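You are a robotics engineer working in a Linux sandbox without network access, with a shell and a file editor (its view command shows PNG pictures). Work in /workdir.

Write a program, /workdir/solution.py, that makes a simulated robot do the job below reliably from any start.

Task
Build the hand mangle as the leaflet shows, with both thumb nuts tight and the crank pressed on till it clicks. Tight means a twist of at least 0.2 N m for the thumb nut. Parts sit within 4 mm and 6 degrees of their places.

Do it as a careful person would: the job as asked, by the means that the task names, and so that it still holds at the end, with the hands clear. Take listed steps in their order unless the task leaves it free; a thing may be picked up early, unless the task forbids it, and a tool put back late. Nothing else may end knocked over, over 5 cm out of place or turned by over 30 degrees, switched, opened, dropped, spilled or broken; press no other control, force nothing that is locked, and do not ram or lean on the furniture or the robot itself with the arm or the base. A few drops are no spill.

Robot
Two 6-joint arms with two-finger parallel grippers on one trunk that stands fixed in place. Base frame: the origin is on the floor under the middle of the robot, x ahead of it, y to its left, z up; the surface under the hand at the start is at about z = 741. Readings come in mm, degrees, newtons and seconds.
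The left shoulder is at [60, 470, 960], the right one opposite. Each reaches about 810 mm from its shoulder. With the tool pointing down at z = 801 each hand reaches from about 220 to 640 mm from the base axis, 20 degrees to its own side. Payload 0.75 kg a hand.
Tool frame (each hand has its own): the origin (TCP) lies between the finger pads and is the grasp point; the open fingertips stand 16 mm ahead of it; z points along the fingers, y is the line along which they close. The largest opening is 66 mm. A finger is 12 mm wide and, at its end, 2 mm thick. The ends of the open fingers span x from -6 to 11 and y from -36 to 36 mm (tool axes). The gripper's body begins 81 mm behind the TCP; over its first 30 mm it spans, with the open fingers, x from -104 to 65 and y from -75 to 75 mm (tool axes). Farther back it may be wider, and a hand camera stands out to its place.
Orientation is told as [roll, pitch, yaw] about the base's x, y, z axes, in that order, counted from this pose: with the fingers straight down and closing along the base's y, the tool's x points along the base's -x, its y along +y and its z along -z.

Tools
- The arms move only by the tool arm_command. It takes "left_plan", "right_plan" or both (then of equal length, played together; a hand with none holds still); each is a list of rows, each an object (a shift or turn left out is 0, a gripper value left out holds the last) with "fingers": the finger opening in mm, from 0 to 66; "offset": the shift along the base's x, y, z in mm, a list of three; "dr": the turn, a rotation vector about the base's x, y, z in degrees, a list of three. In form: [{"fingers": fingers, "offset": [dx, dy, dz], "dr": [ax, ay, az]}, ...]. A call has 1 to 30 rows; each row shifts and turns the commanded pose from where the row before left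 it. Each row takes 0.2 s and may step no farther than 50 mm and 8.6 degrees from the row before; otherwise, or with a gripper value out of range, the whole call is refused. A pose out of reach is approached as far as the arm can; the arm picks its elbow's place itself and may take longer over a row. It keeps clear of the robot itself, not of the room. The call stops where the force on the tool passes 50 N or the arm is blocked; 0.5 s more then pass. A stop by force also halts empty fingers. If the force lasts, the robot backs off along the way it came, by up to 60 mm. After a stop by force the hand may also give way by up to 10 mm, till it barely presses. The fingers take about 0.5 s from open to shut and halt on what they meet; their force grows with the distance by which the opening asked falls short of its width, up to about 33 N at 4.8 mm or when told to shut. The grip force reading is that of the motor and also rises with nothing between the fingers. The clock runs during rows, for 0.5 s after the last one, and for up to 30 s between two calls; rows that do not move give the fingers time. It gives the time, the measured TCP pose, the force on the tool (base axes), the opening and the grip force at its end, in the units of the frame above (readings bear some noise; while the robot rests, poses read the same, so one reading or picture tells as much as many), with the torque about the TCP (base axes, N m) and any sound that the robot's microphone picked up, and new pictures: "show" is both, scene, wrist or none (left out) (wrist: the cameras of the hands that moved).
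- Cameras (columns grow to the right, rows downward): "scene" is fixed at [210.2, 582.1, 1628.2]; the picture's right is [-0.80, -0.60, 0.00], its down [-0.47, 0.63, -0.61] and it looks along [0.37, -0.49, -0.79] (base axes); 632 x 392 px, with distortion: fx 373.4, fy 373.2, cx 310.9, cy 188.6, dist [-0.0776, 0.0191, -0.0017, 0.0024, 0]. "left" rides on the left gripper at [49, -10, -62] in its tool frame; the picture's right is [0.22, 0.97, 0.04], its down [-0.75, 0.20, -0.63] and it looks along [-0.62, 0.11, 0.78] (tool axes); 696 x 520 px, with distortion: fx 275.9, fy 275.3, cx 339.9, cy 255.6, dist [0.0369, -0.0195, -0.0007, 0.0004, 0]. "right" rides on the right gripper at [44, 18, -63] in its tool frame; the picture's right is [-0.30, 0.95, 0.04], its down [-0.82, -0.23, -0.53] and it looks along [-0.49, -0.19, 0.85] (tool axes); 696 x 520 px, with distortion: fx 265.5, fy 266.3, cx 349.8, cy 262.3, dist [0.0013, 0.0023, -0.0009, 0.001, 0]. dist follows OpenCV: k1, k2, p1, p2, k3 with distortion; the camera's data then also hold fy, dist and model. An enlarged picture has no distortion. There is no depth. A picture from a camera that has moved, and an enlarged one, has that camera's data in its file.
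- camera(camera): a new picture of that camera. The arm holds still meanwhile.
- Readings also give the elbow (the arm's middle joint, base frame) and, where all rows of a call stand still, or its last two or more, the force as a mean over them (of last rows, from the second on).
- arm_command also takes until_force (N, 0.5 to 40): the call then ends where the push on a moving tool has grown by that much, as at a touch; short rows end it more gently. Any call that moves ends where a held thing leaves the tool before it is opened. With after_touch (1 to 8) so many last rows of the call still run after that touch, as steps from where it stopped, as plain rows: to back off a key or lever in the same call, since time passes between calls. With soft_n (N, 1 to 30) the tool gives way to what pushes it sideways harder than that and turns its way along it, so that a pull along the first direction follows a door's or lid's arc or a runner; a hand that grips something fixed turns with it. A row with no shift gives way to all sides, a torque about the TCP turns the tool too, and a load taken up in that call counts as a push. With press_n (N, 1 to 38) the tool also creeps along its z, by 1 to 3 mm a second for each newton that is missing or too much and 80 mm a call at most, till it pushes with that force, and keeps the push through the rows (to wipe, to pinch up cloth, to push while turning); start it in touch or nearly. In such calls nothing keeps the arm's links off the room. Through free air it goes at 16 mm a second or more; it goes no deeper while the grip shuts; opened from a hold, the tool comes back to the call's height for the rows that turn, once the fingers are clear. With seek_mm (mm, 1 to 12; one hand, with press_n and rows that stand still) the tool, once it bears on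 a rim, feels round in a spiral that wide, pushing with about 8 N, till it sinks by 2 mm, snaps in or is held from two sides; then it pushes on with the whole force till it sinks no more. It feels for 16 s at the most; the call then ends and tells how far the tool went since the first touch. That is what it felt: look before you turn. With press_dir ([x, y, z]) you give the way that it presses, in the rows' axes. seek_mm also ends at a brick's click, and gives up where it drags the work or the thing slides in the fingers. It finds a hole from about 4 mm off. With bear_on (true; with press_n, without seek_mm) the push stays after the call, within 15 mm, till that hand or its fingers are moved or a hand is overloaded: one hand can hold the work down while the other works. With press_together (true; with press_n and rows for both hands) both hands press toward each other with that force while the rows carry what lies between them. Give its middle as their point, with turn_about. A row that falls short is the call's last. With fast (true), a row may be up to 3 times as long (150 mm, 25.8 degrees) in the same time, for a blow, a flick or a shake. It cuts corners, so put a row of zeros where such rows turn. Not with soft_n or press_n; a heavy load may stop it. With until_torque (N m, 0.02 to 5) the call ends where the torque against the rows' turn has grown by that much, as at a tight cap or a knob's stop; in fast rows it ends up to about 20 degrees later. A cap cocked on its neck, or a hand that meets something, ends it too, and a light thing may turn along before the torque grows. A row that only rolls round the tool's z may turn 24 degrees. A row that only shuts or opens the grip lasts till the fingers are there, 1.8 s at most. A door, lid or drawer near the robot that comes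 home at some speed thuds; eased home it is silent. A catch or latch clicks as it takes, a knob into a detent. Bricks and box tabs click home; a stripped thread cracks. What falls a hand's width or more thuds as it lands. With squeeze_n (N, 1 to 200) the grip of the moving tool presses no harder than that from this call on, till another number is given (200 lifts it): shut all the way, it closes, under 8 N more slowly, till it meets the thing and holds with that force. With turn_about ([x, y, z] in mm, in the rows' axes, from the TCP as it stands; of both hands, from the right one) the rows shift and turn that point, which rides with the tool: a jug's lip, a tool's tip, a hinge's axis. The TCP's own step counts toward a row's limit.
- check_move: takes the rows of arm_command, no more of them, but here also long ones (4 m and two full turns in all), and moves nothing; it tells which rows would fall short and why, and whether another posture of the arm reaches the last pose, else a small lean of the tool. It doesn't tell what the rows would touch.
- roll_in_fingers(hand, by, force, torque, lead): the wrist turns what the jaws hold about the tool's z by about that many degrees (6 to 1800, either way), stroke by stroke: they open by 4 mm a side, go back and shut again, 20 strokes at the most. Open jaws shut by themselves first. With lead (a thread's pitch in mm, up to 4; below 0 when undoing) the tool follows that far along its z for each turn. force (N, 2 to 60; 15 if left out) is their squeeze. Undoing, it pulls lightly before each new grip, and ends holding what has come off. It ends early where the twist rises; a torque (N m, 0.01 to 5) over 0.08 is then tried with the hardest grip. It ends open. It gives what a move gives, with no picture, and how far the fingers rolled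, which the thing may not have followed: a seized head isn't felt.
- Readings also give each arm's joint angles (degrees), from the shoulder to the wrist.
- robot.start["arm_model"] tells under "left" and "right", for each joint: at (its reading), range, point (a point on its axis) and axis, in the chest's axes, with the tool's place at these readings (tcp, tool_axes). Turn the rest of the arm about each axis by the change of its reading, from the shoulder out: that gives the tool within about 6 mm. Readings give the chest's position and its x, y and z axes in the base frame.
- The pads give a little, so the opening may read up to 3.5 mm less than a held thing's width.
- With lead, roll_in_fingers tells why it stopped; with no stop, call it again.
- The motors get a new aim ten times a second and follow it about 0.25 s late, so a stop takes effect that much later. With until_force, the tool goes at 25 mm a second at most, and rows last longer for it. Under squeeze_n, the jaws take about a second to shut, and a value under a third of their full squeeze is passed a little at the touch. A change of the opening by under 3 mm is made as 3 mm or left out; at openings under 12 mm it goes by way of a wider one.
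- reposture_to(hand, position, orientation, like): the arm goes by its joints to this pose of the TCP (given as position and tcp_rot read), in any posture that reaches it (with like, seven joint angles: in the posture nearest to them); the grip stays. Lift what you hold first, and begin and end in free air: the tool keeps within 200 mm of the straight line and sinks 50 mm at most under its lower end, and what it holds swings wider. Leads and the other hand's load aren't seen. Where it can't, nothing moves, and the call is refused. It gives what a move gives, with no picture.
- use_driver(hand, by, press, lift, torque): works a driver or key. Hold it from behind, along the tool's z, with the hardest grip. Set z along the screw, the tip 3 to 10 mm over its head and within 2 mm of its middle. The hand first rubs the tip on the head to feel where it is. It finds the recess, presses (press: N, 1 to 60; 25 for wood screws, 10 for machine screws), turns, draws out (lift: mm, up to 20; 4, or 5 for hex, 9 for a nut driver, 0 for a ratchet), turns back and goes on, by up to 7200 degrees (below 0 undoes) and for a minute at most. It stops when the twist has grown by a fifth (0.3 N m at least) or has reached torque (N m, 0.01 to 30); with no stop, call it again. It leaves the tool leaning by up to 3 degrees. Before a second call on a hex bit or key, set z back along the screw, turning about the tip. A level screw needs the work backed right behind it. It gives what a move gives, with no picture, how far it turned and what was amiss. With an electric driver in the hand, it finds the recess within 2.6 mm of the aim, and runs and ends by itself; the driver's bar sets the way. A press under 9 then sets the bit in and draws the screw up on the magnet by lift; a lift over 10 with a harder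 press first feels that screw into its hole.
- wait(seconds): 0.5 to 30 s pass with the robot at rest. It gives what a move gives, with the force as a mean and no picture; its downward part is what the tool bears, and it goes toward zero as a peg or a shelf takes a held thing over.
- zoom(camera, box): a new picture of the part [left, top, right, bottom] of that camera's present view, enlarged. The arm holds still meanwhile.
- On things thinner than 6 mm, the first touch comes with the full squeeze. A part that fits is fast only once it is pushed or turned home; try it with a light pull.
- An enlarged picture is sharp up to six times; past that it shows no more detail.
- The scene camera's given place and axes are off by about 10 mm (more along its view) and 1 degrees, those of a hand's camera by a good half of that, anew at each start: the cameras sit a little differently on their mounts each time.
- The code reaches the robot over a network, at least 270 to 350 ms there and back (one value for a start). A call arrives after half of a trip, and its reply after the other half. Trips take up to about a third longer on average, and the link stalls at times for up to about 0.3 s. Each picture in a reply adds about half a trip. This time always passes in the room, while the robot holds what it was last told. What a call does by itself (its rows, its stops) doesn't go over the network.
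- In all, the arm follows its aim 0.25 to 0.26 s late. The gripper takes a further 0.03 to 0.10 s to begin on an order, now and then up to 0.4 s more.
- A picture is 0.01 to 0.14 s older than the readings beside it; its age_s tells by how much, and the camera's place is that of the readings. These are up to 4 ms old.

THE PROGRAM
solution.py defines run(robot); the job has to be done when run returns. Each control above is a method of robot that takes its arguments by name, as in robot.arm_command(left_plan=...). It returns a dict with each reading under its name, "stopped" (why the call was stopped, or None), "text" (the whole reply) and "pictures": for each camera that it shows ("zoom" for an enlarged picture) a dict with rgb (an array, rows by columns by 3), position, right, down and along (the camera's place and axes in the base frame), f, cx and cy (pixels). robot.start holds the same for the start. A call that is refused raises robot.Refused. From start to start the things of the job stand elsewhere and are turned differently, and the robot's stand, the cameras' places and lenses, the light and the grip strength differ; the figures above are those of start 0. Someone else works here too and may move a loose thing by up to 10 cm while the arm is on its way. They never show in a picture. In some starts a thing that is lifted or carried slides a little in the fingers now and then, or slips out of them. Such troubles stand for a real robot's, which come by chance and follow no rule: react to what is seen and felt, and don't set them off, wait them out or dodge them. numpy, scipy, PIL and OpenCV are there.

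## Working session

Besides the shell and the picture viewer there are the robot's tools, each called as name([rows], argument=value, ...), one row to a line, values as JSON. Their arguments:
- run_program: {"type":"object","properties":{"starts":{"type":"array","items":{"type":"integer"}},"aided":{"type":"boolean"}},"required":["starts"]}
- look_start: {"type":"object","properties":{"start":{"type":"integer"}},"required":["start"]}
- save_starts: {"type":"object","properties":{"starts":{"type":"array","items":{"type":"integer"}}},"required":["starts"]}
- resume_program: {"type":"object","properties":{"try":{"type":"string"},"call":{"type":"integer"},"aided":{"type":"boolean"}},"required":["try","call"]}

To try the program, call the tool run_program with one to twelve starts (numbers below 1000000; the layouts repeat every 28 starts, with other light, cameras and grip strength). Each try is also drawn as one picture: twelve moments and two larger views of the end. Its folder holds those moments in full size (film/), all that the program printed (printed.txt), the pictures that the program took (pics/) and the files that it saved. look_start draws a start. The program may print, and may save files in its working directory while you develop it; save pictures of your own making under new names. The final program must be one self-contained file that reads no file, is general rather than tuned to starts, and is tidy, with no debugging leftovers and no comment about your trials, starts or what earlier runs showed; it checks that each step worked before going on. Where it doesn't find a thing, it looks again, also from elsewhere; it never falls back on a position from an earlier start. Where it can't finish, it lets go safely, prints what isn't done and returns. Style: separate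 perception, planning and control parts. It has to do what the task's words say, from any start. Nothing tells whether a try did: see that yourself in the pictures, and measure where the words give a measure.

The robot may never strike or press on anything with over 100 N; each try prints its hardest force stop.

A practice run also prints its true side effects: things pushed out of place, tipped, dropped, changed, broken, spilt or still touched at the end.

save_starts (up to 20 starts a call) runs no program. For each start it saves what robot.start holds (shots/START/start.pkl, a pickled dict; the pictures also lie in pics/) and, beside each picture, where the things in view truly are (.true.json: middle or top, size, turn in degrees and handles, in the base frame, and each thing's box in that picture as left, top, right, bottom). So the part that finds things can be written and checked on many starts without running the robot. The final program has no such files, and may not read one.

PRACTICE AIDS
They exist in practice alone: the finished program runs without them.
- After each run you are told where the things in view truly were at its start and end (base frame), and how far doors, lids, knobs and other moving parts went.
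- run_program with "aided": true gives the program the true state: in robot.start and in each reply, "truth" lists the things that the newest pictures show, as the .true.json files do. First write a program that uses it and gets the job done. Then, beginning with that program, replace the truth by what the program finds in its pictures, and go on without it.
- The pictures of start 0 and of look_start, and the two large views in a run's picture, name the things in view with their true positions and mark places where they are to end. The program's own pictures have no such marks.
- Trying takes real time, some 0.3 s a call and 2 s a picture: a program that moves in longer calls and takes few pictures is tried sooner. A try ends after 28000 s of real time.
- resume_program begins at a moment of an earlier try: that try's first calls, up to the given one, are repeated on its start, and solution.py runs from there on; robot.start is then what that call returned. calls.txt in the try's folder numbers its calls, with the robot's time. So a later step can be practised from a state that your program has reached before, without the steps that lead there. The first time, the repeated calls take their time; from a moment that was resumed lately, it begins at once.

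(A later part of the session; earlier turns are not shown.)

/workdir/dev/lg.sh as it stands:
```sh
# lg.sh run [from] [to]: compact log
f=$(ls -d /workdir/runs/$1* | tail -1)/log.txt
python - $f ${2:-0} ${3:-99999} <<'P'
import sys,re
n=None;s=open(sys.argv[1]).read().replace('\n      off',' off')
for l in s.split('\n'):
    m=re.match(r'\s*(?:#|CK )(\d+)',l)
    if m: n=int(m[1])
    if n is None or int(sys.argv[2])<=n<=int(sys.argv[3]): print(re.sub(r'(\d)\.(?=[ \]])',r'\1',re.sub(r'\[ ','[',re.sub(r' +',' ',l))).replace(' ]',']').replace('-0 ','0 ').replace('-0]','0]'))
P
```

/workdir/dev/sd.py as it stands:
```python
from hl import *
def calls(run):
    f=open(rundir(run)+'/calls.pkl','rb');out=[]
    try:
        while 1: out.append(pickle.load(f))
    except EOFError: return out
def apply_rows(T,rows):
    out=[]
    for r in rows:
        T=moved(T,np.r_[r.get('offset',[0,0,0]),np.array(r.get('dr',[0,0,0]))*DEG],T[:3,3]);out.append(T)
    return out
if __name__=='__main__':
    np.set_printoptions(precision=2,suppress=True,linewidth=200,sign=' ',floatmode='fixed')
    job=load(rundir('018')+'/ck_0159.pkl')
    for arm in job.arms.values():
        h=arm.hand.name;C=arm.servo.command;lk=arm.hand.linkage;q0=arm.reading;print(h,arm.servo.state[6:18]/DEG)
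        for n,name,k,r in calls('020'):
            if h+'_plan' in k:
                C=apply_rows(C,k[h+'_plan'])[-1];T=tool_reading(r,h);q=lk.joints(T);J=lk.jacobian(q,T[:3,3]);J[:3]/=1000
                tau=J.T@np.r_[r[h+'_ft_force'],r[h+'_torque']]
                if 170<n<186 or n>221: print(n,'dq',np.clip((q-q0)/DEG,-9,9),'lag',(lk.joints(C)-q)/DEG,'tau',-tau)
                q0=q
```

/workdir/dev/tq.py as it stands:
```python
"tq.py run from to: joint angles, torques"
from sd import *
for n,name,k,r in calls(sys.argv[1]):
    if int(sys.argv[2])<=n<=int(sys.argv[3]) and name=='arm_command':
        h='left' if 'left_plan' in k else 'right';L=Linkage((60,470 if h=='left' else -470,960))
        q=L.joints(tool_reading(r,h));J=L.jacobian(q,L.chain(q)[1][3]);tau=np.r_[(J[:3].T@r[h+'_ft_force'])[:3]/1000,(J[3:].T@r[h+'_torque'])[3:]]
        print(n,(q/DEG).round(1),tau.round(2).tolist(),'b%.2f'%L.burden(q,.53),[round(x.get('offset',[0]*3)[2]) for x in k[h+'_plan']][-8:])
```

```bash
cd /workdir/dev; bash lg.sh 028 308 402
```

```text
 #308 L20 z882 F-5 
 #309 long* 80/356 e(3,6,-1)
 #310 L6 z852 F-5 
 #311 base 81/243 d2.0,0.1 | long* 78/358 e(3,5,-1) | post 84/76 | pan 86/198 | beech 64/29
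 #312 L6 z826 F0 offR 0.6,1.5,-10.4 r1.2
 #313 base 82/196 | long* 80/357 e(3,5,-2) | post 89/89 | pan 89/200 | beech 78/82
 miss 3.7 h -6.5 1.1,1.6,0.3 r1.4
 #314 L6 z832 F-4 offR 1.7,4.1,-4.3 r2.0
 #315 base 81/199 | long* 75>74/357 e(2,5,-2) | post 88/94 | pan 93/191 | beech 79/55
 miss 5.9 h -0.2 2.2,3.9,0.3 r1.7
 #316 L6 z829 F-6 offR -1.4,2.0,-7.7 r1.7
 #317 base 81/198 | long* 78/360 e(3,5,-2) | post 91/98 | pan 91/197 | beech 81/68
 miss 5.4 h -4.4 -0.7,2.2,0.5 r2.0
 #318 L2 z826 F5 off 1.0,-1.2,6.5
 #319 base 79/201 | long* 75>76/361 e(3,4,-2) | post 85/84 | pan 87/211 | beech 72/91
 #320 L7 z839 F-3 offR 1.4,-0.4,6.3 r1.5
 #321 base 82/228 | long* 75/363 e(3,5,-1) | post 87/93 | pan 89/203 | beech 67/43
 miss 4.9 h 6.1 1.9,-0.9,0.3 r1.5
 #322 L5 z828 F-4 offR 0.1,1.8,-4.8 r2.1
 #323 base 81/201 | long* 78/363 e(3,4,-1) | post 90/88 | pan 90/201 | beech 76/71
 miss 5.3 h -4.8 0.8,1.5,0.4 r2.2
 #324 L6 z831 F-4 offR -0.4,0.9,-2.4 r2.4
 #325 base 80/195 | long* 75/364 e(3,5,-2) | post 91/92 | pan 90/200 | beech 80/63
 miss 5.4 h -2.6 -0.2,0.8,0.5 r2.5
 #326 L2 z826 F5 off 1.5,-1.3,6.5 r0.9
 #327 base 82/198 | long* 75>74/366 e(3,4,-2) | post 86/80 | pan 88/207 | beech 72/90
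 #328 L7 z837 F-2 offR 0.5,0.4,4.3 r2.0
 #329 base 82/210 | long* 75/364 e(3,4,-1) | post 86/86 | pan 89/205 | beech 77/42
 miss 4.0 h 4.0 0.8,0.3,0.3 r1.8
 #330 L5 z835 F-2 offR 2.3,0.1,2.2 r1.5
 #331 base 82/180 | long* 77>76/366 e(3,5,-1) | post 85/84 | pan 89/208 | beech 71/52
 miss 5.6 h 2.0 2.2,-0.1,0.3 r1.6
 #332 L5 z831 F-3 offR 1.5,0.2,-2.0 r1.8
 #333 base 84/179 | long* 78/366 e(3,4,-2) | post 88/79 | pan 88/203 | beech 75/68
 miss 4.3 h -2.4 1.7,0.1,0.3 r1.7
 #334 L2 z824 F5 off -0.1,-3.0,4.3
 #335 base 82/185 | long* 74/365 e(3,5,-1) | post 85/75 | pan 87/214 | beech 71/119
 #336 L1 z834 F-8 
 #337 L1 z838 F-3 w49.2 
 #338 L6 z896 F-1 off -2.2,0.3,1.3
 #339 base 82/362 | long 71>85/326 d7.0,0.8 e(3,6,-2) | post 92/221 d0.9,0.6
 seated [6.1 1.3 2.4 0 -0.8 0]
CK 339 red
 #340 L15 z1102 F2 
PICK red right pinch (0, -14, 34) skew [0 0] lean 7/7 from [322.2 -134.5 739.5] to [328 -140 742.7] table t630
 #341 R1 z1102 F1 w44.1 
 #342 R12 z864 F1 
 #343 base 66/359 d0.9,0.3 | red 87/267 d1.1,0.9 e(3,5,-2)
 #344 R4 z814 F2 off 1.1,0.4,-3.1
 #345 base 63/351 | red 84/355 e(3,4,-1) | spring 63/91 d2.5,1.3
 #346 R4 z788 F2 off 1.8,0.3,1.3
 #347 R1 z788 F6 w28.8 
 #348 R4 z822 F-5 off 1.7,0.5,1.0
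 #349 base 73/275 | red* 78/331 d0.9,0.3 e(3,4,-1) | spring 63/103
PUT red right pinch (0, -14, 34) skew [0 0] lean 7/7 from [326.9 -135.7 774.1] to [328 70 742.6] table t642
 #350 R20 z819 F1 
 #351 base 66/416 | red* 79/331 e(3,4,-2)
 #352 R5 z785 F1 off 0.5,1.3,0.3
 #353 R1 z785 F2 
 #354 R1 z785 F1 w43.8 
 #355 R6 z843 F-5 off 0.6,1.5,-2.2
 #356 base 66/394 | red 86/292 d2.5,0.9 e(2,4,-0)
CK 356 red
 #357 R16 z1101 F3 
PICK red left pinch (0, -36, 34) skew [0 0] lean 6/7 from [328.2 70 740.4] to [491.5 101.5 815.7] seat t661
 #358 L1 z1102 F2 w43.8 
 #359 L14 z867 F0 
 #360 base 62/374 d1.8,0.1 | red 88/262 d2.4,0.3 e(3,5,-2)
 #361 L4 z820 F3 off 0.7,0.9,-0.7
 #362 base 43/231 | red 83/331 e(3,6,-2)
 #363 L5 z791 F3 off 0.9,0.5,0.3
 #364 L1 z791 F8 w29.1 
 #365 L4 z824 F-6 off 0.4,-0.5,-0.1
 #366 base 58/309 d1.0,0.2 | red* 86/334 d0.9,1.4 e(3,6,-1)
PUT red left pinch (0, -36, 34) skew [0 0] lean 6/7 from [329.4 71.1 772.7] to [491.3 101.8 815.8] seat t675
 #367 L14 z1016 F-5 
 #368 base 82/258 d1.7,0.1 | red* 82/337 e(3,6,-3) | post 68/180 d1.3,0.4
 #369 L2 z1019 F4 
 #370 base 74/286 | red* 86/339 e(4,7,-2) | post 60/30
 #371 L6 z1003 F2 offR 1.2,2.0,0.2
 #372 base 72/268 | red* 83/341 e(4,7,-3) | post 60/28
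 miss 2.4 h 4.3 1.1,2.0,0.0
 #373 L5 z1006 F3 offR 0.4,0.3,3.6
 #374 base 70/270 | red* 82/338 e(4,6,-3) | post 56/28
 miss 0.6 h 7.4 0.1,-0.5,0.0
 #375 L2 z996 F2 off 0.3,-0.6,0.6
 #376 L3 z978 F1 off 0.7,-1.0,-2.6
 #377 L4 z955 F2 off 0.5,-0.4,-0.9
 #378 L5 z924 F3 off -0.0,-0.1,-1.4
 #379 L5 z893 F3 off 0.3,-0.6,-1.1
 #380 L5 z867 F14 off 0.4,-0.5,4.0
 #381 base 64/306 | red* 82/267 e(4,7,-3) | post 90/123 d0.8,0.4 | long 56/245 | pan 76/406 d0.4,1.1 | beech 80/92
 #382 L1 z868 F-5 
 #383 L1 z868 F-4 w35.1 
 #384 L6 z926 F-5 off 0.6,0.0,-1.9
 #385 base 75/278 | red 75>76/231 d1.4,0.3 e(4,7,-3) | post 76/220 | long 64/318 | beech 80/64
 seated [0.6 1 0.1 0.1 -0.3 -0.1]
CK 385 red
 #386 L12 z1101 F2 
PICK red right pinch (0, -36, 34) skew [0 0] lean 29/29 from [455.5 -307.6 745.9] to [504.7 -131.8 817] seat t708
 #387 R9 z857 F0 
 #388 red 88/278 d0.7,0.5 e(5,5,-1)
 #389 R4 z814 F2 off 0.2,-2.2,-1.0
 #390 red 88/362 e(5,4,-1) | nut 68/99 d0.5,1.1
 #391 R5 z788 F2 off 0.3,0.6,-1.3
 #392 R1 z788 F4 w29.1 
 #393 R4 z820 F-5 off 0.8,0.6,-0.9
 #394 red* 88/358 d0.8,0.6 e(5,4,-1) | black 85/267 d0.9,0.7 | nut 71/95
PUT red right pinch (0, -36, 34) skew [0 0] lean 29/29 from [456.7 -306.7 779.2] to [504.8 -131.8 816.9] seat t719
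 #395 R30 z1010 F1 
 #396 base 82/193 | red* 87/359 e(4,7,-1) | post 69/61
 #397 R1 z1014 F1 
 #398 base 79/200 | red* 89/358 e(4,6,-2)
 #399 R6 z997 F2 offR 1.0,0.8,-0.5
 #400 base 77/209 | red* 89/358 e(4,6,-2)
 miss 1.4 h 3.4 0.9,0.9,0.0
 #401 R5 z997 F2 offR -0.1,1.3,-0.4
 #402 base 77/209 | red* 88/358 e(4,6,-2)
 miss 1.0 h 3.5 -0.3,0.8,-0.1
```

```bash
cd /workdir/dev; python tq.py 028 308 338
```

```text
308 [ -56.5   42.4   60.4    3.4   63.4 -152.7] [0.23, 1.21, 2.26, -0.1, 0.21, -0.06] b0.97 [-6, -18, -28, -32, -35, -35, -38, -34]
310 [ -49.6   57.4   37.6    0.9   70.5 -145.2] [0.19, 1.6, 2.08, -0.03, -0.16, -0.0] b1.06 [26, 26, -14, -25, -25, -16]
312 [ -50.1   57.7   41.8    1.4   66.8 -145.8] [0.5, 1.1, -0.6, -0.13, -0.01, 0.03] b1.06 [-11, -1, 0, -3, -3, -3]
314 [ -49.9   57.5   40.9    1.3   68.4 -145.7] [0.87, 2.77, 0.76, -0.12, 0.17, -0.02] b1.06 [10, 11, 0, -8, -3, -3]
316 [ -50.4   57.5   41.6    2.    67.7 -146.4] [-0.05, 3.8, 1.76, -0.09, -0.12, -0.04] b1.06 [7, 9, 0, -8, -3, -3]
318 [ -50.4   57.2   43.     2.    65.2 -146.4] [0.6, -2.25, -1.98, 0.16, 0.45, 0.16] b1.06 [-6, -7]
320 [ -50.2   57.2   40.3    1.3   68.3 -146.1] [-0.14, 1.95, 0.66, -0.09, 0.22, -0.04] b1.06 [9, 6, 11, 0, -8, -3, -3]
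322 [ -50.1   57.5   41.9    1.2   67.1 -145.9] [0.11, 2.88, 0.97, -0.1, 0.24, -0.03] b1.06 [10, 0, -8, -3, -3]
324 [ -50.1   57.6   41.1    1.    68.  -145.9] [-0.26, 2.65, 0.68, -0.09, 0.24, -0.04] b1.06 [7, 10, 0, -8, -3, -3]
326 [ -50.3   56.9   43.7    1.7   64.3 -146.4] [-0.08, -2.44, -2.15, 0.12, 0.39, 0.05] b1.06 [-6, -6]
328 [ -49.8   56.8   41.6    0.6   67.3 -145.4] [0.22, 1.54, 0.49, -0.13, 0.19, -0.05] b1.06 [10, 6, 11, 0, -8, -3, -3]
330 [ -49.9   56.9   42.     1.1   66.3 -146. ] [0.09, 1.63, 0.55, -0.12, 0.23, -0.02] b1.06 [11, 0, -8, -3, -3]
332 [ -49.7   57.2   42.     0.5   66.2 -145.4] [0.36, 2.23, 0.74, -0.1, 0.19, -0.04] b1.06 [14, 0, -8, -3, -3]
334 [ -50.2   57.    44.     1.1   63.5 -146. ] [-0.5, -2.3, -2.17, 0.12, 0.36, -0.02] b1.06 [-6, -6]
336 [ -50.2   56.9   42.4    0.9   64.4 -145.8] [0.48, 5.82, 1.71, 0.01, 0.21, -0.02] b1.06 [35]
337 [ -50.5   56.5   42.4    0.9   64.3 -145.6] [-0.35, 2.65, 0.42, -0.11, 0.24, -0.03] b1.06 [0]
338 [ -50.9   46.9   49.8    0.8   66.1 -146.6] [-0.07, 2.84, -0.19, -0.05, -0.19, -0.02] b1.02 [4, 9, 9, 9, 9, 9]
```

```bash
cd /workdir && wc -l src/* && cat src/g1_servo.py src/g2_arm.py
```

```text
   254 src/a_geom.py
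   148 src/b1_robot.py
   282 src/b2_parts.py
   260 src/c_vision.py
   111 src/d_estimate.py
   129 src/e2_hand.py
   232 src/e3_scene.py
   108 src/e_detect.py
   148 src/f1_plan.py
   190 src/f2_plan.py
    78 src/f3_route.py
    86 src/g1_servo.py
   100 src/g2_arm.py
   202 src/h1_skills.py
   110 src/i_job.py
  2438 total
# =============================================================================
# Control: moving the arms
# =============================================================================

class Servo:
    """Learns how far the soft joints trail their command, and commands them so that they end where they should.

    A joint trails by its sag under the arm's and the load's weight, by its play against the way it last moved, and by
    a rest that holds till it turns back. A Kalman filter tracks these, and the error of the command as it is counted here.
    """

    GIVE = np.array([1.3, 0.44, 0.35, 3.0, 1.2, 3.0]) * DEG
    SCATTER = np.array([0.07, 0.16, 0.16, 0.08, 0.1, 0.08]) * DEG
    REST = np.arange(18, 24)

    def __init__(self, linkage, q):
        self.linkage = linkage
        sag, play = [0, 0.16, 0.16, 0.75, 0.45, 2.0], [0.11, 0.58, 0.42, 0.17, 0.2, 0.16]
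        self.state = np.r_[np.zeros(6), sag, play, np.zeros(7)] * DEG
        self.covariance = np.diag((0.25 * self.state) ** 2)
        self.heading = np.zeros(6)
        self.command, self.mass = None, 0.0
        self.restart(q)

    def _terms(self, q):
        """The matrix that turns the state into each joint's lag."""
        own, load = self.linkage.weights(q)
        friction = np.r_[1, 0.5 + 0.115 * abs(own[1] + self.state[-1] * load[1]), 1, 1, 1, 1]
        return np.c_[np.zeros((6, 6)), np.diag(own), -np.diag(friction * self.heading), np.eye(6), self.GIVE * load]

    def _forget(self, index, doubts):
        self.covariance[index, :] = self.covariance[:, index] = 0
        self.covariance[index, index] = np.square(doubts)

    def _fade(self, keep):
        self.state[self.REST] *= keep
        self.covariance[self.REST] *= keep[:, None]
        self.covariance[:, self.REST] *= keep
        self.covariance[self.REST, self.REST] += (1 - keep ** 2) * self.SCATTER ** 2

    def restart(self, q):
        """Works the commanded pose out anew from a posture, after a call that has changed it by itself."""
        self.command = self.linkage.tool(q - self._terms(q) @ self.state)
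        self._forget(np.arange(6), errors(5, 0.8))

    def carry(self, mass):
        self.state[-1] = self.mass = mass
        self._forget([-1], 0.3 * mass)

    @property
    def aim(self):
        """The posture in which the arm would rest in free air."""
        q = self.linkage.joints(self.command)
        return q + self._terms(q + self._terms(q) @ self.state) @ self.state

    def rows(self, postures):
        """The rows of an arm command that lead from the aim through these postures."""
        rows, before = [], self.aim
        for q in postures:
            turned = ((q - before) * self.heading <= 0) & (np.abs(q - before) > 0.06 * DEG)
            self.heading = np.where(turned, np.sign(q - before), self.heading)
            q = np.where((q - before) * self.heading > 0, q, before)
            self._fade(~turned * np.exp(-norm(q - before) / (25 * DEG)))
            command = self.linkage.tool(q - self._terms(q) @ self.state)
            step = twist_between(self.command, command, self.command[:3, 3])
            pieces = int(max(norm(step[:3]) / 49.5, norm(step[3:]) / (8.5 * DEG))) + 1
            rows += pieces * [{'offset': (step[:3] / pieces).tolist(), 'dr': (step[3:] / pieces / DEG).tolist()}]
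            self.covariance[:3, :3] += np.eye(3) * (0.012 + 0.002 * norm(step[:3]))
            self.covariance[3:6, 3:6] += np.eye(3) * (0.03 * DEG) ** 2
            self.command, before = command, q
        return rows

    def learn(self, q):
        """Takes in the posture at which a move through free air has ended; an unlikely one counts for less."""
        to_joints = np.linalg.solve(self.linkage.jacobian(q, self.command[:3, 3]),
                                    block_diag(np.eye(3), self.command[:3, :3]))
        terms = np.c_[to_joints, self._terms(q)[:, 6:]]
        noise = to_joints * errors(0.33, 0.12)
        spread = terms @ self.covariance @ terms.T + noise @ noise.T
        surprise = wrap(q - self.aim)
        spread *= max(1, surprise @ np.linalg.solve(spread, surprise) / 20) ** 2
        gain = np.linalg.solve(spread, terms @ self.covariance).T
        self.state += gain @ surprise
        self.covariance -= gain @ spread @ gain.T
        self.command = shift(*self.state[:3]) @ self.command @ pose(rotation=rotation_matrix(self.state[3:6]))
        self.state[:6] = 0
class Arm:
    """Moves one hand, and keeps the scene told of it."""

    ROWS = 30

    def __init__(self, robot, scene, hand):
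        self.robot, self.scene, self.hand = robot, scene, hand
        self.reading = hand.joints.reading
        self.servo = Servo(hand.linkage, self.reading)
        self.home = leaning(280, np.sign(hand.linkage.shoulder[1]) * 500, 1100, 0, 0)
        self.reply = self.shot = None

    def take_in(self, reply):
        hand = self.hand
        self.reply, self.reading = reply, hand.linkage.joints(tool_reading(reply, hand.name))
        hand.opening = reply[hand.name + '_gripper_width']
        hand.follow(self.reading)
        if reply['stopped']:
            self.servo.restart(self.reading)

    def send(self, rows, **options):
        for first in range(0, len(rows), self.ROWS):
            self.take_in(self.robot.arm_command(**{self.hand.name + '_plan': rows[first:first + self.ROWS]}, **options))
            if self.reply['stopped']:
                raise Lost(f"the {self.hand.name} arm was stopped: {self.reply['stopped']}")

    @property
    def aim(self):
        """The pose in which the tool would rest in free air."""
        return self.hand.tool_at(self.servo.aim)

    def line(self, tools, pace):
        """Postures that lead straight from pose to pose, by about pace mm each."""
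        path = [self.aim]
        for tool in tools:
            start = path[-1]
            twist = twist_between(start, tool, start[:3, 3])
            count = int(max(norm(twist[:3]), 150 * norm(twist[3:])) / pace) + 1
            path += [blend(start, tool, (step + 1) / count) for step in range(count)]
        postures = self.hand.posture(np.array(path))
        slack = Linkage.slack(postures)
        if slack.min() < min(slack[0] - 0.1, -0.1):
            raise Trouble(f'a pose is out of reach of the {self.hand.name} arm')
        return postures[1:]

    def follow(self, postures):
        """Goes through these postures; with a load too heavy for the shoulder to lift, the hand tilts a little instead."""
        linkage, q, postures = self.hand.linkage, self.servo.aim, np.array(postures)
        if linkage.burden(q, self.servo.mass) > 0.95:
            axes, _, tool = linkage.chain(q)
            tilt = np.linalg.solve(linkage.jacobian(q, tool[:3, 3]), np.r_[0, 0, 0, axes[1]])
            lowest = np.maximum.accumulate(np.maximum(postures[:, 1], q[1]))
            postures += np.outer(lowest - postures[:, 1], tilt / tilt[1])
        self.send(self.servo.rows(postures))

    def push(self, *tools, pace=7):
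        """Aims at these poses in turn, though the hand may be in touch with something."""
        self.follow(self.line(tools, pace))

    def glide(self, *tools, pace=15):
        """Goes straight through free air."""
        self.push(*tools, pace=pace)
        self.servo.learn(self.reading)

    def run_up(self, tool, onward):
        """Comes to a pose with each joint already moving as it will onward, so that its play is taken up."""
        *postures, last = self.line([shift(*-4 * onward) @ tool], 8)
        end = self.hand.posture(tool)
        back = last - 0.35 * DEG * np.sign(end - last)
        self.follow([*postures, back, *np.linspace(back, end, 4)])
        self.servo.learn(self.reading)

    def travel(self, tool):
        """Goes to a pose by a free route."""
        self.send(self.servo.rows(plan_route(self.scene, self.hand, self.servo.aim, self.hand.posture(tool))))
        self.servo.learn(self.reading)

    def park(self):
        if norm((self.hand.tool.pose - self.home)[:3, 3]) > 30:
            self.travel(self.home)

    def relax(self):
        """Stops pressing on whatever the hand touches."""
        self.send(self.servo.rows([self.reading]))

    def fingers(self, opening):
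        if abs(opening - self.hand.opening) > 2:
            self.send([{'fingers': opening}])

    def snap(self):
        name = self.hand.name
        self.shot = Shot(self.hand, self.robot.camera(camera=name)['pictures'][name])
        self.reading = self.shot.reading
        self.hand.follow(self.reading)
        return self.shot

    def look(self, *wanted):
        """Takes a picture into the scene, and makes sure that these things are where they should be."""
        for thing in self.scene.observe(self.snap(), *wanted):
            raise Lost(f"the {self.hand.name} camera doesn't show the {thing.kind.name} in its place")
```

```bash
cd /workdir && cat src/h1_skills.py src/i_job.py && cat dev/x2.py dev/mk.py dev/harness.py
```

```text
# =============================================================================
# Control: taking and putting parts
# =============================================================================

PRESS = 4.0


def reach_for(arm, thing, carry):
    """Brings the open fingers round a thing, looking at it on the way; returns False if it lies otherwise than planned for."""
    hand, planned = arm.hand, carry.tool(thing.pose)
    arm.fingers(carry.source.opening(carry.pinch))
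    arm.travel(planned @ shift(z=-STANDOFF))
    arm.scene.unsettle(thing, 0.15)
    for back in (30, 0):
        arm.look(thing)
        change = twist_between(planned, carry.tool(thing.pose), planned[:3, 3])
        if norm(change[:3]) > 8 or norm(change[3:]) > 6 * DEG:
            return False
        if back:
            arm.glide(carry.tool(thing.pose) @ shift(z=-back))
    tool = carry.tool(thing.pose)
    on_floor = Room(arm.scene).clearance(hand, tool[None], hand.bulk())[1][0] < 1.5
    arm.push(shift(z=-2.0 * on_floor) @ tool)
    if norm((hand.tool.pose - tool)[:3, 3]) > 5:
        arm.push(tool @ shift(z=-STANDOFF), pace=15)
        raise Trouble(f'the fingers are held up on their way round the {thing.kind.name}')
    return True


def grip(arm, thing, carry):
    """Shuts the fingers, and makes sure that they stop at the thing's width."""
    arm.fingers(0)
    if not -5 < arm.hand.opening - carry.pinch.width < 2:
        width = arm.hand.opening
        let_go(arm, carry.source.opening(carry.pinch))
        arm.scene.unsettle(thing, 0.5)
        raise Trouble(f'the fingers close to {width:.0f} mm on the {thing.kind.name}')


def let_go(arm, opening):
    arm.fingers(opening)
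    arm.servo.carry(0)
    arm.glide(arm.aim @ shift(z=-20), arm.aim @ shift(z=-STANDOFF + 15), pace=12)


def pick(arm, thing, carry):
    """Takes a part up; a roller that lies too far out for the shoulder is first drawn nearer."""
    if not reach_for(arm, thing, carry):
        return
    grip(arm, thing, carry)
    arm.scene.grasp(arm.hand, thing, carry.grip, carry.pinch)
    overload = arm.hand.linkage.burden(arm.reading, thing.kind.mass) - 0.92
    if overload > 0.015:
        axle, tool = thing.pose[:3, :3] @ thing.kind.axle * (1, 1, 0), arm.hand.tool.pose
        inward = axle * np.sign(axle @ (arm.hand.linkage.shoulder - tool[:3, 3]))
        arm.push(shift(z=6) @ tool, shift(*6 * Z + 600 * overload * inward) @ tool)
    arm.servo.carry(thing.kind.mass)
    way = carry.source.way
    arm.glide(shift(*way + HEADROOM * unit(way)) @ arm.hand.tool.pose, pace=9)
    arm.look(thing)


class Track:
    """The line along which a held part goes to its goal, as the newest estimate has it."""

    def __init__(self, scene, thing, carry):
        self.thing, self.seat = thing, carry.stop.seat
        self.anchor = scene.the(BASE) if self.seat else scene.top
        self.goal = inverse(self.anchor.pose) @ carry.goal
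        self.length = norm(carry.stop.way)
        self.up = unit(carry.stop.way @ self.anchor.pose[:3, :3])
        entry = thing.kind.shape.placed(shift(*carry.stop.way) @ carry.goal)
        self.mates, self.guides, self.aside = np.zeros((0, 3)), [], np.zeros(3)
        for other in scene.things:
            if self.seat and other.kind is (self.seat.guide or BASE) and not other.loose:
                near = np.min([solid.distance(other.skin) for solid in entry], 0) < 12
                self.mates = np.r_[self.mates, other.skin[near]]
                if other.seat and near.any():
                    self.guides.append((other, other.kind.shape.skin[near].mean(0)))

    def part(self, height):
        """The part's pose at a height over its goal; at the entry it follows the guides, which stand a little loose."""
        offsets = [apply(guide.local, point) - apply(guide.kind.alike(guide.seat.place, guide.local), point) for guide, point in self.guides]
        offset = self.aside + (np.mean(offsets, 0) * np.clip(height / self.length, 0, 1) if offsets else 0)
        return self.anchor.pose @ shift(*offset + (height - offset @ self.up) * self.up) @ self.goal

    def tool(self, height):
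        return self.part(height) @ inverse(self.thing.local)

    @property
    def onward(self):
        return -self.anchor.pose[:3, :3] @ self.up

    def height(self):
        return (apply(inverse(self.anchor.pose), self.thing.middle) - apply(self.goal, self.thing.kind.shape.middle)) @ self.up

    def arrived(self):
        gaps = apply(self.part(0) - self.thing.pose, self.thing.kind.shape.vertices) @ self.onward
        return self.height() < 2.5 and gaps.max() < 4

    def miss(self):
        """How far the part is beside the line, at its farthest point."""
        return norm(apply(self.thing.pose - self.part(self.height()), self.thing.kind.shape.vertices), axis=1).max()


def bring_over(arm, track):
    """Brings a held part over its entry, with a look at the entry on the way."""
    thing, base = track.thing, arm.scene.the(BASE)
    wanted = (thing, base) if track.seat else (thing,)
    if track.seat:
        arm.scene.unsettle(base, 0.05)
        arm.travel(plan_vantage(arm.scene, arm.shot, track.tool(track.length + HEADROOM), track.mates))
        arm.look(*wanted)
    arm.travel(track.tool(track.length + HEADROOM))
    arm.look(*wanted)


def line_up(arm, track, height):
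    """Brings a held part onto its line at some height."""
    for _ in range(3):
        arm.run_up(track.tool(height), track.onward)
        arm.look(track.thing)
        if track.miss() < 0.9 + track.thing.kind.shape.radius / 100:
            break


def descend(arm, track):
    """Lowers a held part in short steps till it is held up."""
    top = track.height()
    while True:
        before = track.height()
        aim = max(before - min(11 + 0.4 * (top - before), 30), -PRESS) if track.seat else -PRESS
        arm.push(track.tool(aim))
        if aim == -PRESS or before - track.height() < 0.55 * (before - aim):
            return


def lower(arm, track):
    """Lowers a held part into its seat; where it is held up, lifts it a little and tries beside the line."""
    u, v = across(track.up)
    height = track.length
    for track.aside in (0 * u, 0 * u, 1.8 * u, -1.8 * u, 1.8 * v, -1.8 * v):
        line_up(arm, track, height + 4)
        descend(arm, track)
        arm.look(track.thing)
        if track.arrived():
            break
        height = min(track.height() + 3, track.length)


def put(arm, thing, carry):
    scene, seat = arm.scene, carry.stop.seat
    track = Track(scene, thing, carry)
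    bring_over(arm, track)
    (lower if seat else descend)(arm, track)
    if not (track.arrived() if seat else track.height() < 3.5):
        height = track.height()
        arm.push(track.tool(track.length + HEADROOM), pace=10)
        raise (Trouble if seat else Lost)(f'the {thing.kind.name} is held up {height:.0f} mm short of its place')
    arm.relax()
    scene.release(arm.hand, thing.kind.alike(track.anchor.pose @ seat.place, thing.pose) if seat else track.part(0), seat)
    let_go(arm, carry.stop.opening(carry.pinch))
    arm.look(thing)


def slide_base(arms, scene, goal):
    """Slides the base over the table with both hands."""
    base = scene.the(BASE)
    carries = plan_base_grips(scene, goal)
    if not all(reach_for(arm, base, carry) for arm, carry in zip(arms, carries)):
        raise Trouble('the base has been moved')
    for arm, carry in zip(arms, carries):
        grip(arm, base, carry)
    holds = [inverse(base.pose) @ arm.hand.tool.pose for arm in arms]
    aim = base.pose
    for _ in range(5):
        lag = twist_between(base.pose, goal, base.pose[:3, 3])
        if norm(lag[:3]) < 5 and abs(lag[5]) < 3 * DEG:
            break
        aim = moved(aim, lag, aim[:3, 3])
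        if norm((aim - goal)[:3, 3]) > 50:
            break
        push_together(arms, [aim @ hold for hold in holds])
        left, right = (arm.hand.tool.pose[:3, 3] for arm in arms)
        was_left, was_right = ((base.pose @ hold)[:3, 3] for hold in holds)
        change = np.r_[(left + right - was_left - was_right)[:2] / 2, 0, 0, 0, np.cross(unit(was_right - was_left), unit(right - left))[2]]
        base.local = inverse(scene.top.pose) @ moved(base.pose, change, (was_left + was_right) / 2)
    scene.unsettle(base, 0.5)
    push_together(arms, [arm.hand.tool.pose for arm in arms])
    for arm, carry in zip(arms, carries):
        let_go(arm, carry.stop.opening(carry.pinch))
        arm.look(base)


def push_together(arms, tools):
    """Moves both hands to their poses in one call."""
    count = min(int(max(norm((tool - arm.aim)[:3, 3]) for arm, tool in zip(arms, tools)) / 7) + 2, Arm.ROWS)
    plans = {arm.hand.name + '_plan': arm.servo.rows(arm.line([blend(arm.aim, tool, (step + 1) / count) for step in range(count)], 45))
             for arm, tool in zip(arms, tools)}
    reply = arms[0].robot.arm_command(**plans)
    for arm in arms:
        arm.take_in(reply)
# =============================================================================
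# The job
# =============================================================================

VIEWS = {'right': [(290, -490, 1070, -140, 5, 130), (450, -560, 1100, -180, 0, 90), (350, -100, 1070, -30, 35, 170),
                   (390, -140, 1060, -10, 30, -20), (440, 0, 1040, 100, 40, 150), (560, -170, 1100, 60, 30, 140),
                   (520, -230, 1040, 110, 50, -160), (400, -270, 1050, 60, 50, -170), (340, -340, 1080, -80, 10, -170)],
         'left': [(500, 480, 1060, 110, 5, -150), (500, 140, 1040, 30, 40, 140), (380, 120, 1030, 60, 25, 170),
                  (350, 0, 1030, -30, 40, 0), (390, 130, 1050, -100, 45, -120), (480, 190, 1080, -90, 50, 170),
                  (290, 430, 1100, -80, 50, -110)]}


class Job:
    def __init__(self, robot):
        self.scene = Scene(robot.start)
        self.arms = {hand: Arm(robot, self.scene, hand) for hand in self.scene.hands.values()}
        self.steps = leaflet_steps()

    def arm_for(self, hand):
        """This hand's arm, with the other one out of its way."""
        for arm in self.arms.values():
            if arm.hand is not hand:
                arm.park()
        return self.arms[hand]

    def tour(self, hand):
        """Pictures of the whole table from a hand's camera."""
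        arm, pictures = self.arm_for(hand), []
        arm.park()
        arm.fingers(WIDEST)
        for view in VIEWS[hand.name]:
            arm.travel(leaning(*view))
            pictures.append(arm.robot.camera(camera=hand.name)['pictures'][hand.name])
        arm.park()
        return pictures

    def survey(self):
        """Finds the base, the parts and the table; later on, finds again what has moved."""
        scene, first, shots = self.scene, not self.scene.things, []
        for hand in reversed(self.arms):
            if not hand.held:
                pictures = self.tour(hand)
                if first:
                    hand.align_camera(pictures)
                shots += [Shot(hand, data) for data in pictures]
        (scene.calibrate if first else scene.recheck)(shots)
        scene.take_stock(shots, STOCK)
        if first:
            scene.settle(shots)
            scene.find_table(shots)
        for hand, arm in self.arms.items():
            hand.follow(arm.reading)

    def carry(self, thing, plan):
        """Takes a part and puts it down again, as the first carry of a plan says."""
        for _ in range(5):
            carries, _ = plan()
            if not carries:
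                break
            if thing.holder:
                return put(self.arm_for(thing.holder), thing, carries[0])
            pick(self.arm_for(carries[0].hand), thing, carries[0])
        raise Trouble(f'no hand can bring the {thing.kind.name} to its place')

    def pairs(self):
        """The empty seats in their order, each with the part that is to go there, or None."""
        pairs = []
        for step in self.steps:
            seats = [seat for seat in step if not any(thing.seat is seat for thing in self.scene.things)]
            parts = [thing for thing in self.scene.things if thing.kind is step[0].kind and thing.loose]
            pairs += zip(seats, sorted(parts, key=lambda thing: (not thing.holder, -thing.middle[1])) + [None, None])
        return pairs

    def make_room(self):
        """Slides the base into good reach, after moving the parts that lie in its way or would be built in."""
        scene = self.scene
        base = scene.the(BASE)
        goal, blocking = plan_base_shift(scene)
        pairs = [pair for pair in self.pairs() if pair[1]]
        for number, (seat, thing) in enumerate(pairs):
            built = BASE.shape.placed(goal) + [solid for other, _ in pairs[:number] for solid in other.kind.shape.placed(goal @ other.place)]
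            room = Room(scene, base, *(other for _, other in pairs[:number + 1]), extra=built)
            if thing in blocking or min(Grips(scene, thing).costs(stop, room).min() + stop.toll for stop in origins(thing)[:2]) > 4:
                bare = Room(scene, *(other for other in scene.things if other.kind not in FIXTURES), extra=built)
                self.attempt(lambda: self.carry(thing, lambda: plan_carries(scene, thing, seat_stops(goal, seat), built + [base_lane(base.pose, goal)], bare)), 2)
        if not np.allclose(goal, base.pose, atol=5):
            self.attempt(lambda: slide_base(list(self.arms.values()), scene, goal), 2)

    def attempt(self, action, tries):
        for _ in range(tries):
            try:
                action()
                return True
            except Trouble as trouble:
                print(trouble)
                self.recover(trouble)
        return False

    def recover(self, trouble):
        if isinstance(trouble, Lost):
            self.survey()

    def fill(self, seat):
        for _ in range(6):
            thing = dict(self.pairs()).get(seat)
            if thing is None:
                raise Lost(f"the {seat.kind.name} isn't to be seen")
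            self.carry(thing, lambda: plan_carries(self.scene, thing, seat_stops(self.scene.the(BASE).pose, seat)))
            if thing.seat:
                return
STOP='thumb nut'
def script(job):
    Job.recover=lambda s,t:1/0
    if not job.scene.things:
        job.survey();checkpoint(job,'survey')
    if not hasattr(job,'roomed') and not any(t.seat for t in job.scene.things) and ROOM: job.make_room()
    job.roomed=1
    for seat,_ in job.pairs():
        if seat.kind.name==STOP: break
        job.fill(seat)
ROOM=0
"mk.py script.py [checkpoint]: builds a practice solution.py"
import sys,glob
src='\n\n'.join(open(f).read() for f in sorted(glob.glob('/workdir/src/*.py')))
ck=glob.glob('/workdir/runs/%s*/ck_%04d.pkl'%(sys.argv[2],int(sys.argv[3])))[0] if len(sys.argv)>2 else None
s=src+'\n'+open('/workdir/dev/harness.py').read()+'\n'+open(sys.argv[1]).read()+'\ndef run(robot): harness(robot,script,%r)\n'%ck
compile(s,'s','exec');open('/workdir/solution.py','w').write(s)
# executed after src in the same namespace
import pickle,time,os,sys,traceback,resource
np.set_printoptions(precision=1,suppress=True,linewidth=200)
KINDS={k.name:k for k in STOCK+[BASE,TABLE]}
CLASSES={n:c for n,c in list(globals().items()) if isinstance(c,type) and n in 'Job Arm Servo Scene Hand Thing Frame Joints Estimate Linkage Gripper Solid Shape Seat Pinch Shot Picture Fit Carry Stop Track'.split()}
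class _P(pickle.Pickler):
    def persistent_id(s,o):
        if isinstance(o,Kind): return ('k',o.name)
        if isinstance(o,type) and CLASSES.get(o.__name__) is o: return ('c',o.__name__)
        if isinstance(o,Spy): return ('r',0)
        if isinstance(o,np.ndarray) and o.dtype==np.uint8 and o.ndim==3: return ('j',cv2.imencode('.jpg',o,[cv2.IMWRITE_JPEG_QUALITY,96,cv2.IMWRITE_JPEG_SAMPLING_FACTOR,cv2.IMWRITE_JPEG_SAMPLING_FACTOR_444])[1].tobytes())
class _U(pickle.Unpickler):
    def persistent_load(s,p):
        return KINDS[p[1]] if p[0]=='k' else CLASSES[p[1]] if p[0]=='c' else Spy.one if p[0]=='r' else cv2.imdecode(np.frombuffer(p[1],np.uint8),1)
def save(o,f):
    with open(f,'wb') as h: _P(h).dump(o)
def load(f): return _U(open(f,'rb')).load()
def log(*a):
    if Spy.one: print(*a,file=Spy.one.file,flush=True)
    else: print(*a)
D6=np.r_[1,1,1,[1/DEG]*3]
def tw4(t): return '%.1f,%.1f,%.1f'%tuple(t[:3])+(' r%.1f'%(norm(t[3:])/DEG) if norm(t[3:])>.7*DEG else '')
class Spy:
    one=None
    def __init__(s,robot,n=0):
        s.robot,s.n,s.start,s.Refused,s.truth,s.t=robot,n,robot.start,robot.Refused,[],0;s.file=open('log.txt','w');Spy.one=s
    def __getattr__(s,name):
        def call(**k):
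            s.n+=1;r=getattr(s.robot,name)(**k);s.t=r.get('time_s',s.t)
            with open('calls.pkl','ab') as f: pickle.dump((s.n,name,k,{a:b if a!='pictures' else {c:{x:y for x,y in d.items() if x!='rgb'} for c,d in b.items()} for a,b in r.items()}),f)
            if r.get('pictures'): s.truth=r.get('truth') or []
            if 'time_s' in r:
                for h in ('left','right'):
                    if h+'_plan' in k or k.get('hand')==h:
                        rows=k.get(h+'_plan',[]);o={a:b for a,b in k.items() if '_plan' not in a}
                        snd={a:b for a,b in r.items() if not a.startswith(('left','right','chest')) and a not in('text','time_s','truth','pictures','stops so far') and b and not a.startswith('stopped ')}
                        log('  #%d %s%d'%(s.n,h[0].upper(),len(rows)),'z%.0f'%r[h+'_position'][2],'F%.0f'%r[h+'_ft_force'][2],'w%.1f'%r[h+'_gripper_width'] if any('fingers' in x for x in rows) else '',o or '',snd or '',r['text'][:300] if name!='arm_command' else '')
            return r
        return call
def short(t): return t.kind.name.split()[0 if 'bear' in t.kind.name or 'roll' in t.kind.name else -1]
def truth_err(S,t):
    L=[x for x in (Spy.one.truth if Spy.one else []) if x['name'].endswith(t.kind.name) and 'centre' in x]
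    if not L: return ''
    x=min(L,key=lambda x:norm(t.middle-x['centre']));e=t.middle-x['centre']
    return 'e(%.0f,%.0f,%.0f)'%tuple(e) if norm(e)<40 else 'e?'
def patch(cls,name):
    def deco(f):
        old=getattr(cls,name) if isinstance(cls,type) else globals()[name]
        new=lambda *a,**k:f(old,*a,**k)
        setattr(cls,name,new) if isinstance(cls,type) else globals().__setitem__(name,new)
    return deco
_fits=[];_notes=[]
@patch(None,'fit_pose')
def _(old,*a,**k):
    f=old(*a,**k);_fits.append(f);del _fits[:-3];return f
@patch(Scene,'refit')
def _(old,S,shot,t,*a,**k):
    del _fits[:];before=inverse(shot.hand.tool_at(shot.reading))@t.pose;v=old(S,shot,t,*a,**k)
    if v is not None:
        tw=twist_between(before,inverse(shot.hand.tool_at(shot.reading))@t.pose,apply(before,t.kind.shape.middle))
        _notes.append((t,'%s%s %s/%d'%(short(t),'*' if t.holder else '','>'.join(dict.fromkeys('%d'%(100*f.match) for f in _fits)),_fits[0].count)+(' d%.1f,%.1f'%(norm(tw[:3]),norm(tw[3:])/DEG) if norm(tw*D6)>.8 else '')));del _notes[:-30]
    return v
@patch(Scene,'observe')
def _(old,S,shot,*wanted):
    n=Spy.one.n if Spy.one else 0
    if n: save((S,shot,wanted),'look_%04d.pkl'%n)
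    del _notes[:];t=time.process_time();r=old(S,shot,*wanted)
    log('  #%d'%n,' | '.join(s+(' '+truth_err(S,th) if th in wanted[:1] else '') for th,s in _notes));return r
@patch(Arm,'push')
def _(old,arm,*tools,**k):
    old(arm,*tools,**k);log('      off',tw4(twist_between(tools[-1],arm.hand.tool.pose,tools[-1][:3,3])))
@patch(Arm,'run_up')
def _(old,arm,T,o):
    old(arm,T,o);log('      offR',tw4(twist_between(T,arm.hand.tool.pose,T[:3,3])))
@patch(Servo,'learn')
def _(old,sv,q):
    with open('calls.pkl','ab') as f: pickle.dump((Spy.one.n,'learn',dict(mass=sv.state[-1]),{}),f)
    old(sv,q)
@patch(Servo,'carry')
def _(old,sv,m):
    with open('calls.pkl','ab') as f: pickle.dump((Spy.one.n,'carry',dict(mass=m),{}),f)
    old(sv,m)
@patch(Track,'miss')
def _(old,tr):
    m=old(tr);log('      miss %.1f h %.1f'%(m,tr.height()-tr.length),tw4(twist_between(tr.part(tr.height()),tr.thing.pose,tr.thing.pose[:3,3])));return m
for _n in ('pick','put'):
    @patch(None,_n)
    def _(old,arm,t,c,_n=_n):
        log(_n.upper(),short(t),arm.hand.name,'pinch',c.pinch.point,'skew',np.array(c.source.skew)/DEG,'lean %d/%d'%(lean_of((t.pose@c.grip)[:3,2])/DEG,lean_of((c.goal@c.grip)[:3,2])/DEG),'from',t.pose[:3,3],'to',c.goal[:3,3],'seat' if c.stop.seat else 'table','t%d'%Spy.one.t)
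        r=old(arm,t,c)
        if t.seat: log('   seated',twist_between(t.kind.alike(t.seat.place,t.local),t.local,t.local[:3,3])*D6)
        return r
def checkpoint(job,label):
    save(job,'ck_%04d.pkl'%Spy.one.n);log('CK',Spy.one.n,label)
@patch(Job,'carry')
def _(old,job,t,*a,**k):
    checkpoint(job,short(t));return old(job,t,*a,**k)
@patch(Job,'recover')
def _(old,job,tr):
    log('TROUBLE',repr(tr));return old(job,tr)
def harness(robot,script,ck=None):
    spy=Spy(robot,int(ck[-8:-4]) if ck else 0);job=load(ck) if ck else Job(spy)
    for a in job.arms.values():
        a.servo.mass=a.hand.held.kind.mass if a.hand.held else 0
        if len(a.servo.state)<25:
            i=[18]*6;a.servo.state=np.insert(a.servo.state,i,0);a.servo.covariance=np.insert(np.insert(a.servo.covariance,i,0,0),i,0,1)
    try: script(job)
    except Exception: e=sys.exc_info()[1];print(repr(e),[(f.name,f.lineno) for f in traceback.extract_tb(e.__traceback__) if f.name[0] not in '<_'],traceback.extract_tb(e.__traceback__)[-1].line)
    checkpoint(job,'end');print('calls',spy.n,'time',spy.t,'cpu %d'%time.process_time(),'MB',resource.getrusage(0).ru_maxrss//1024)
```

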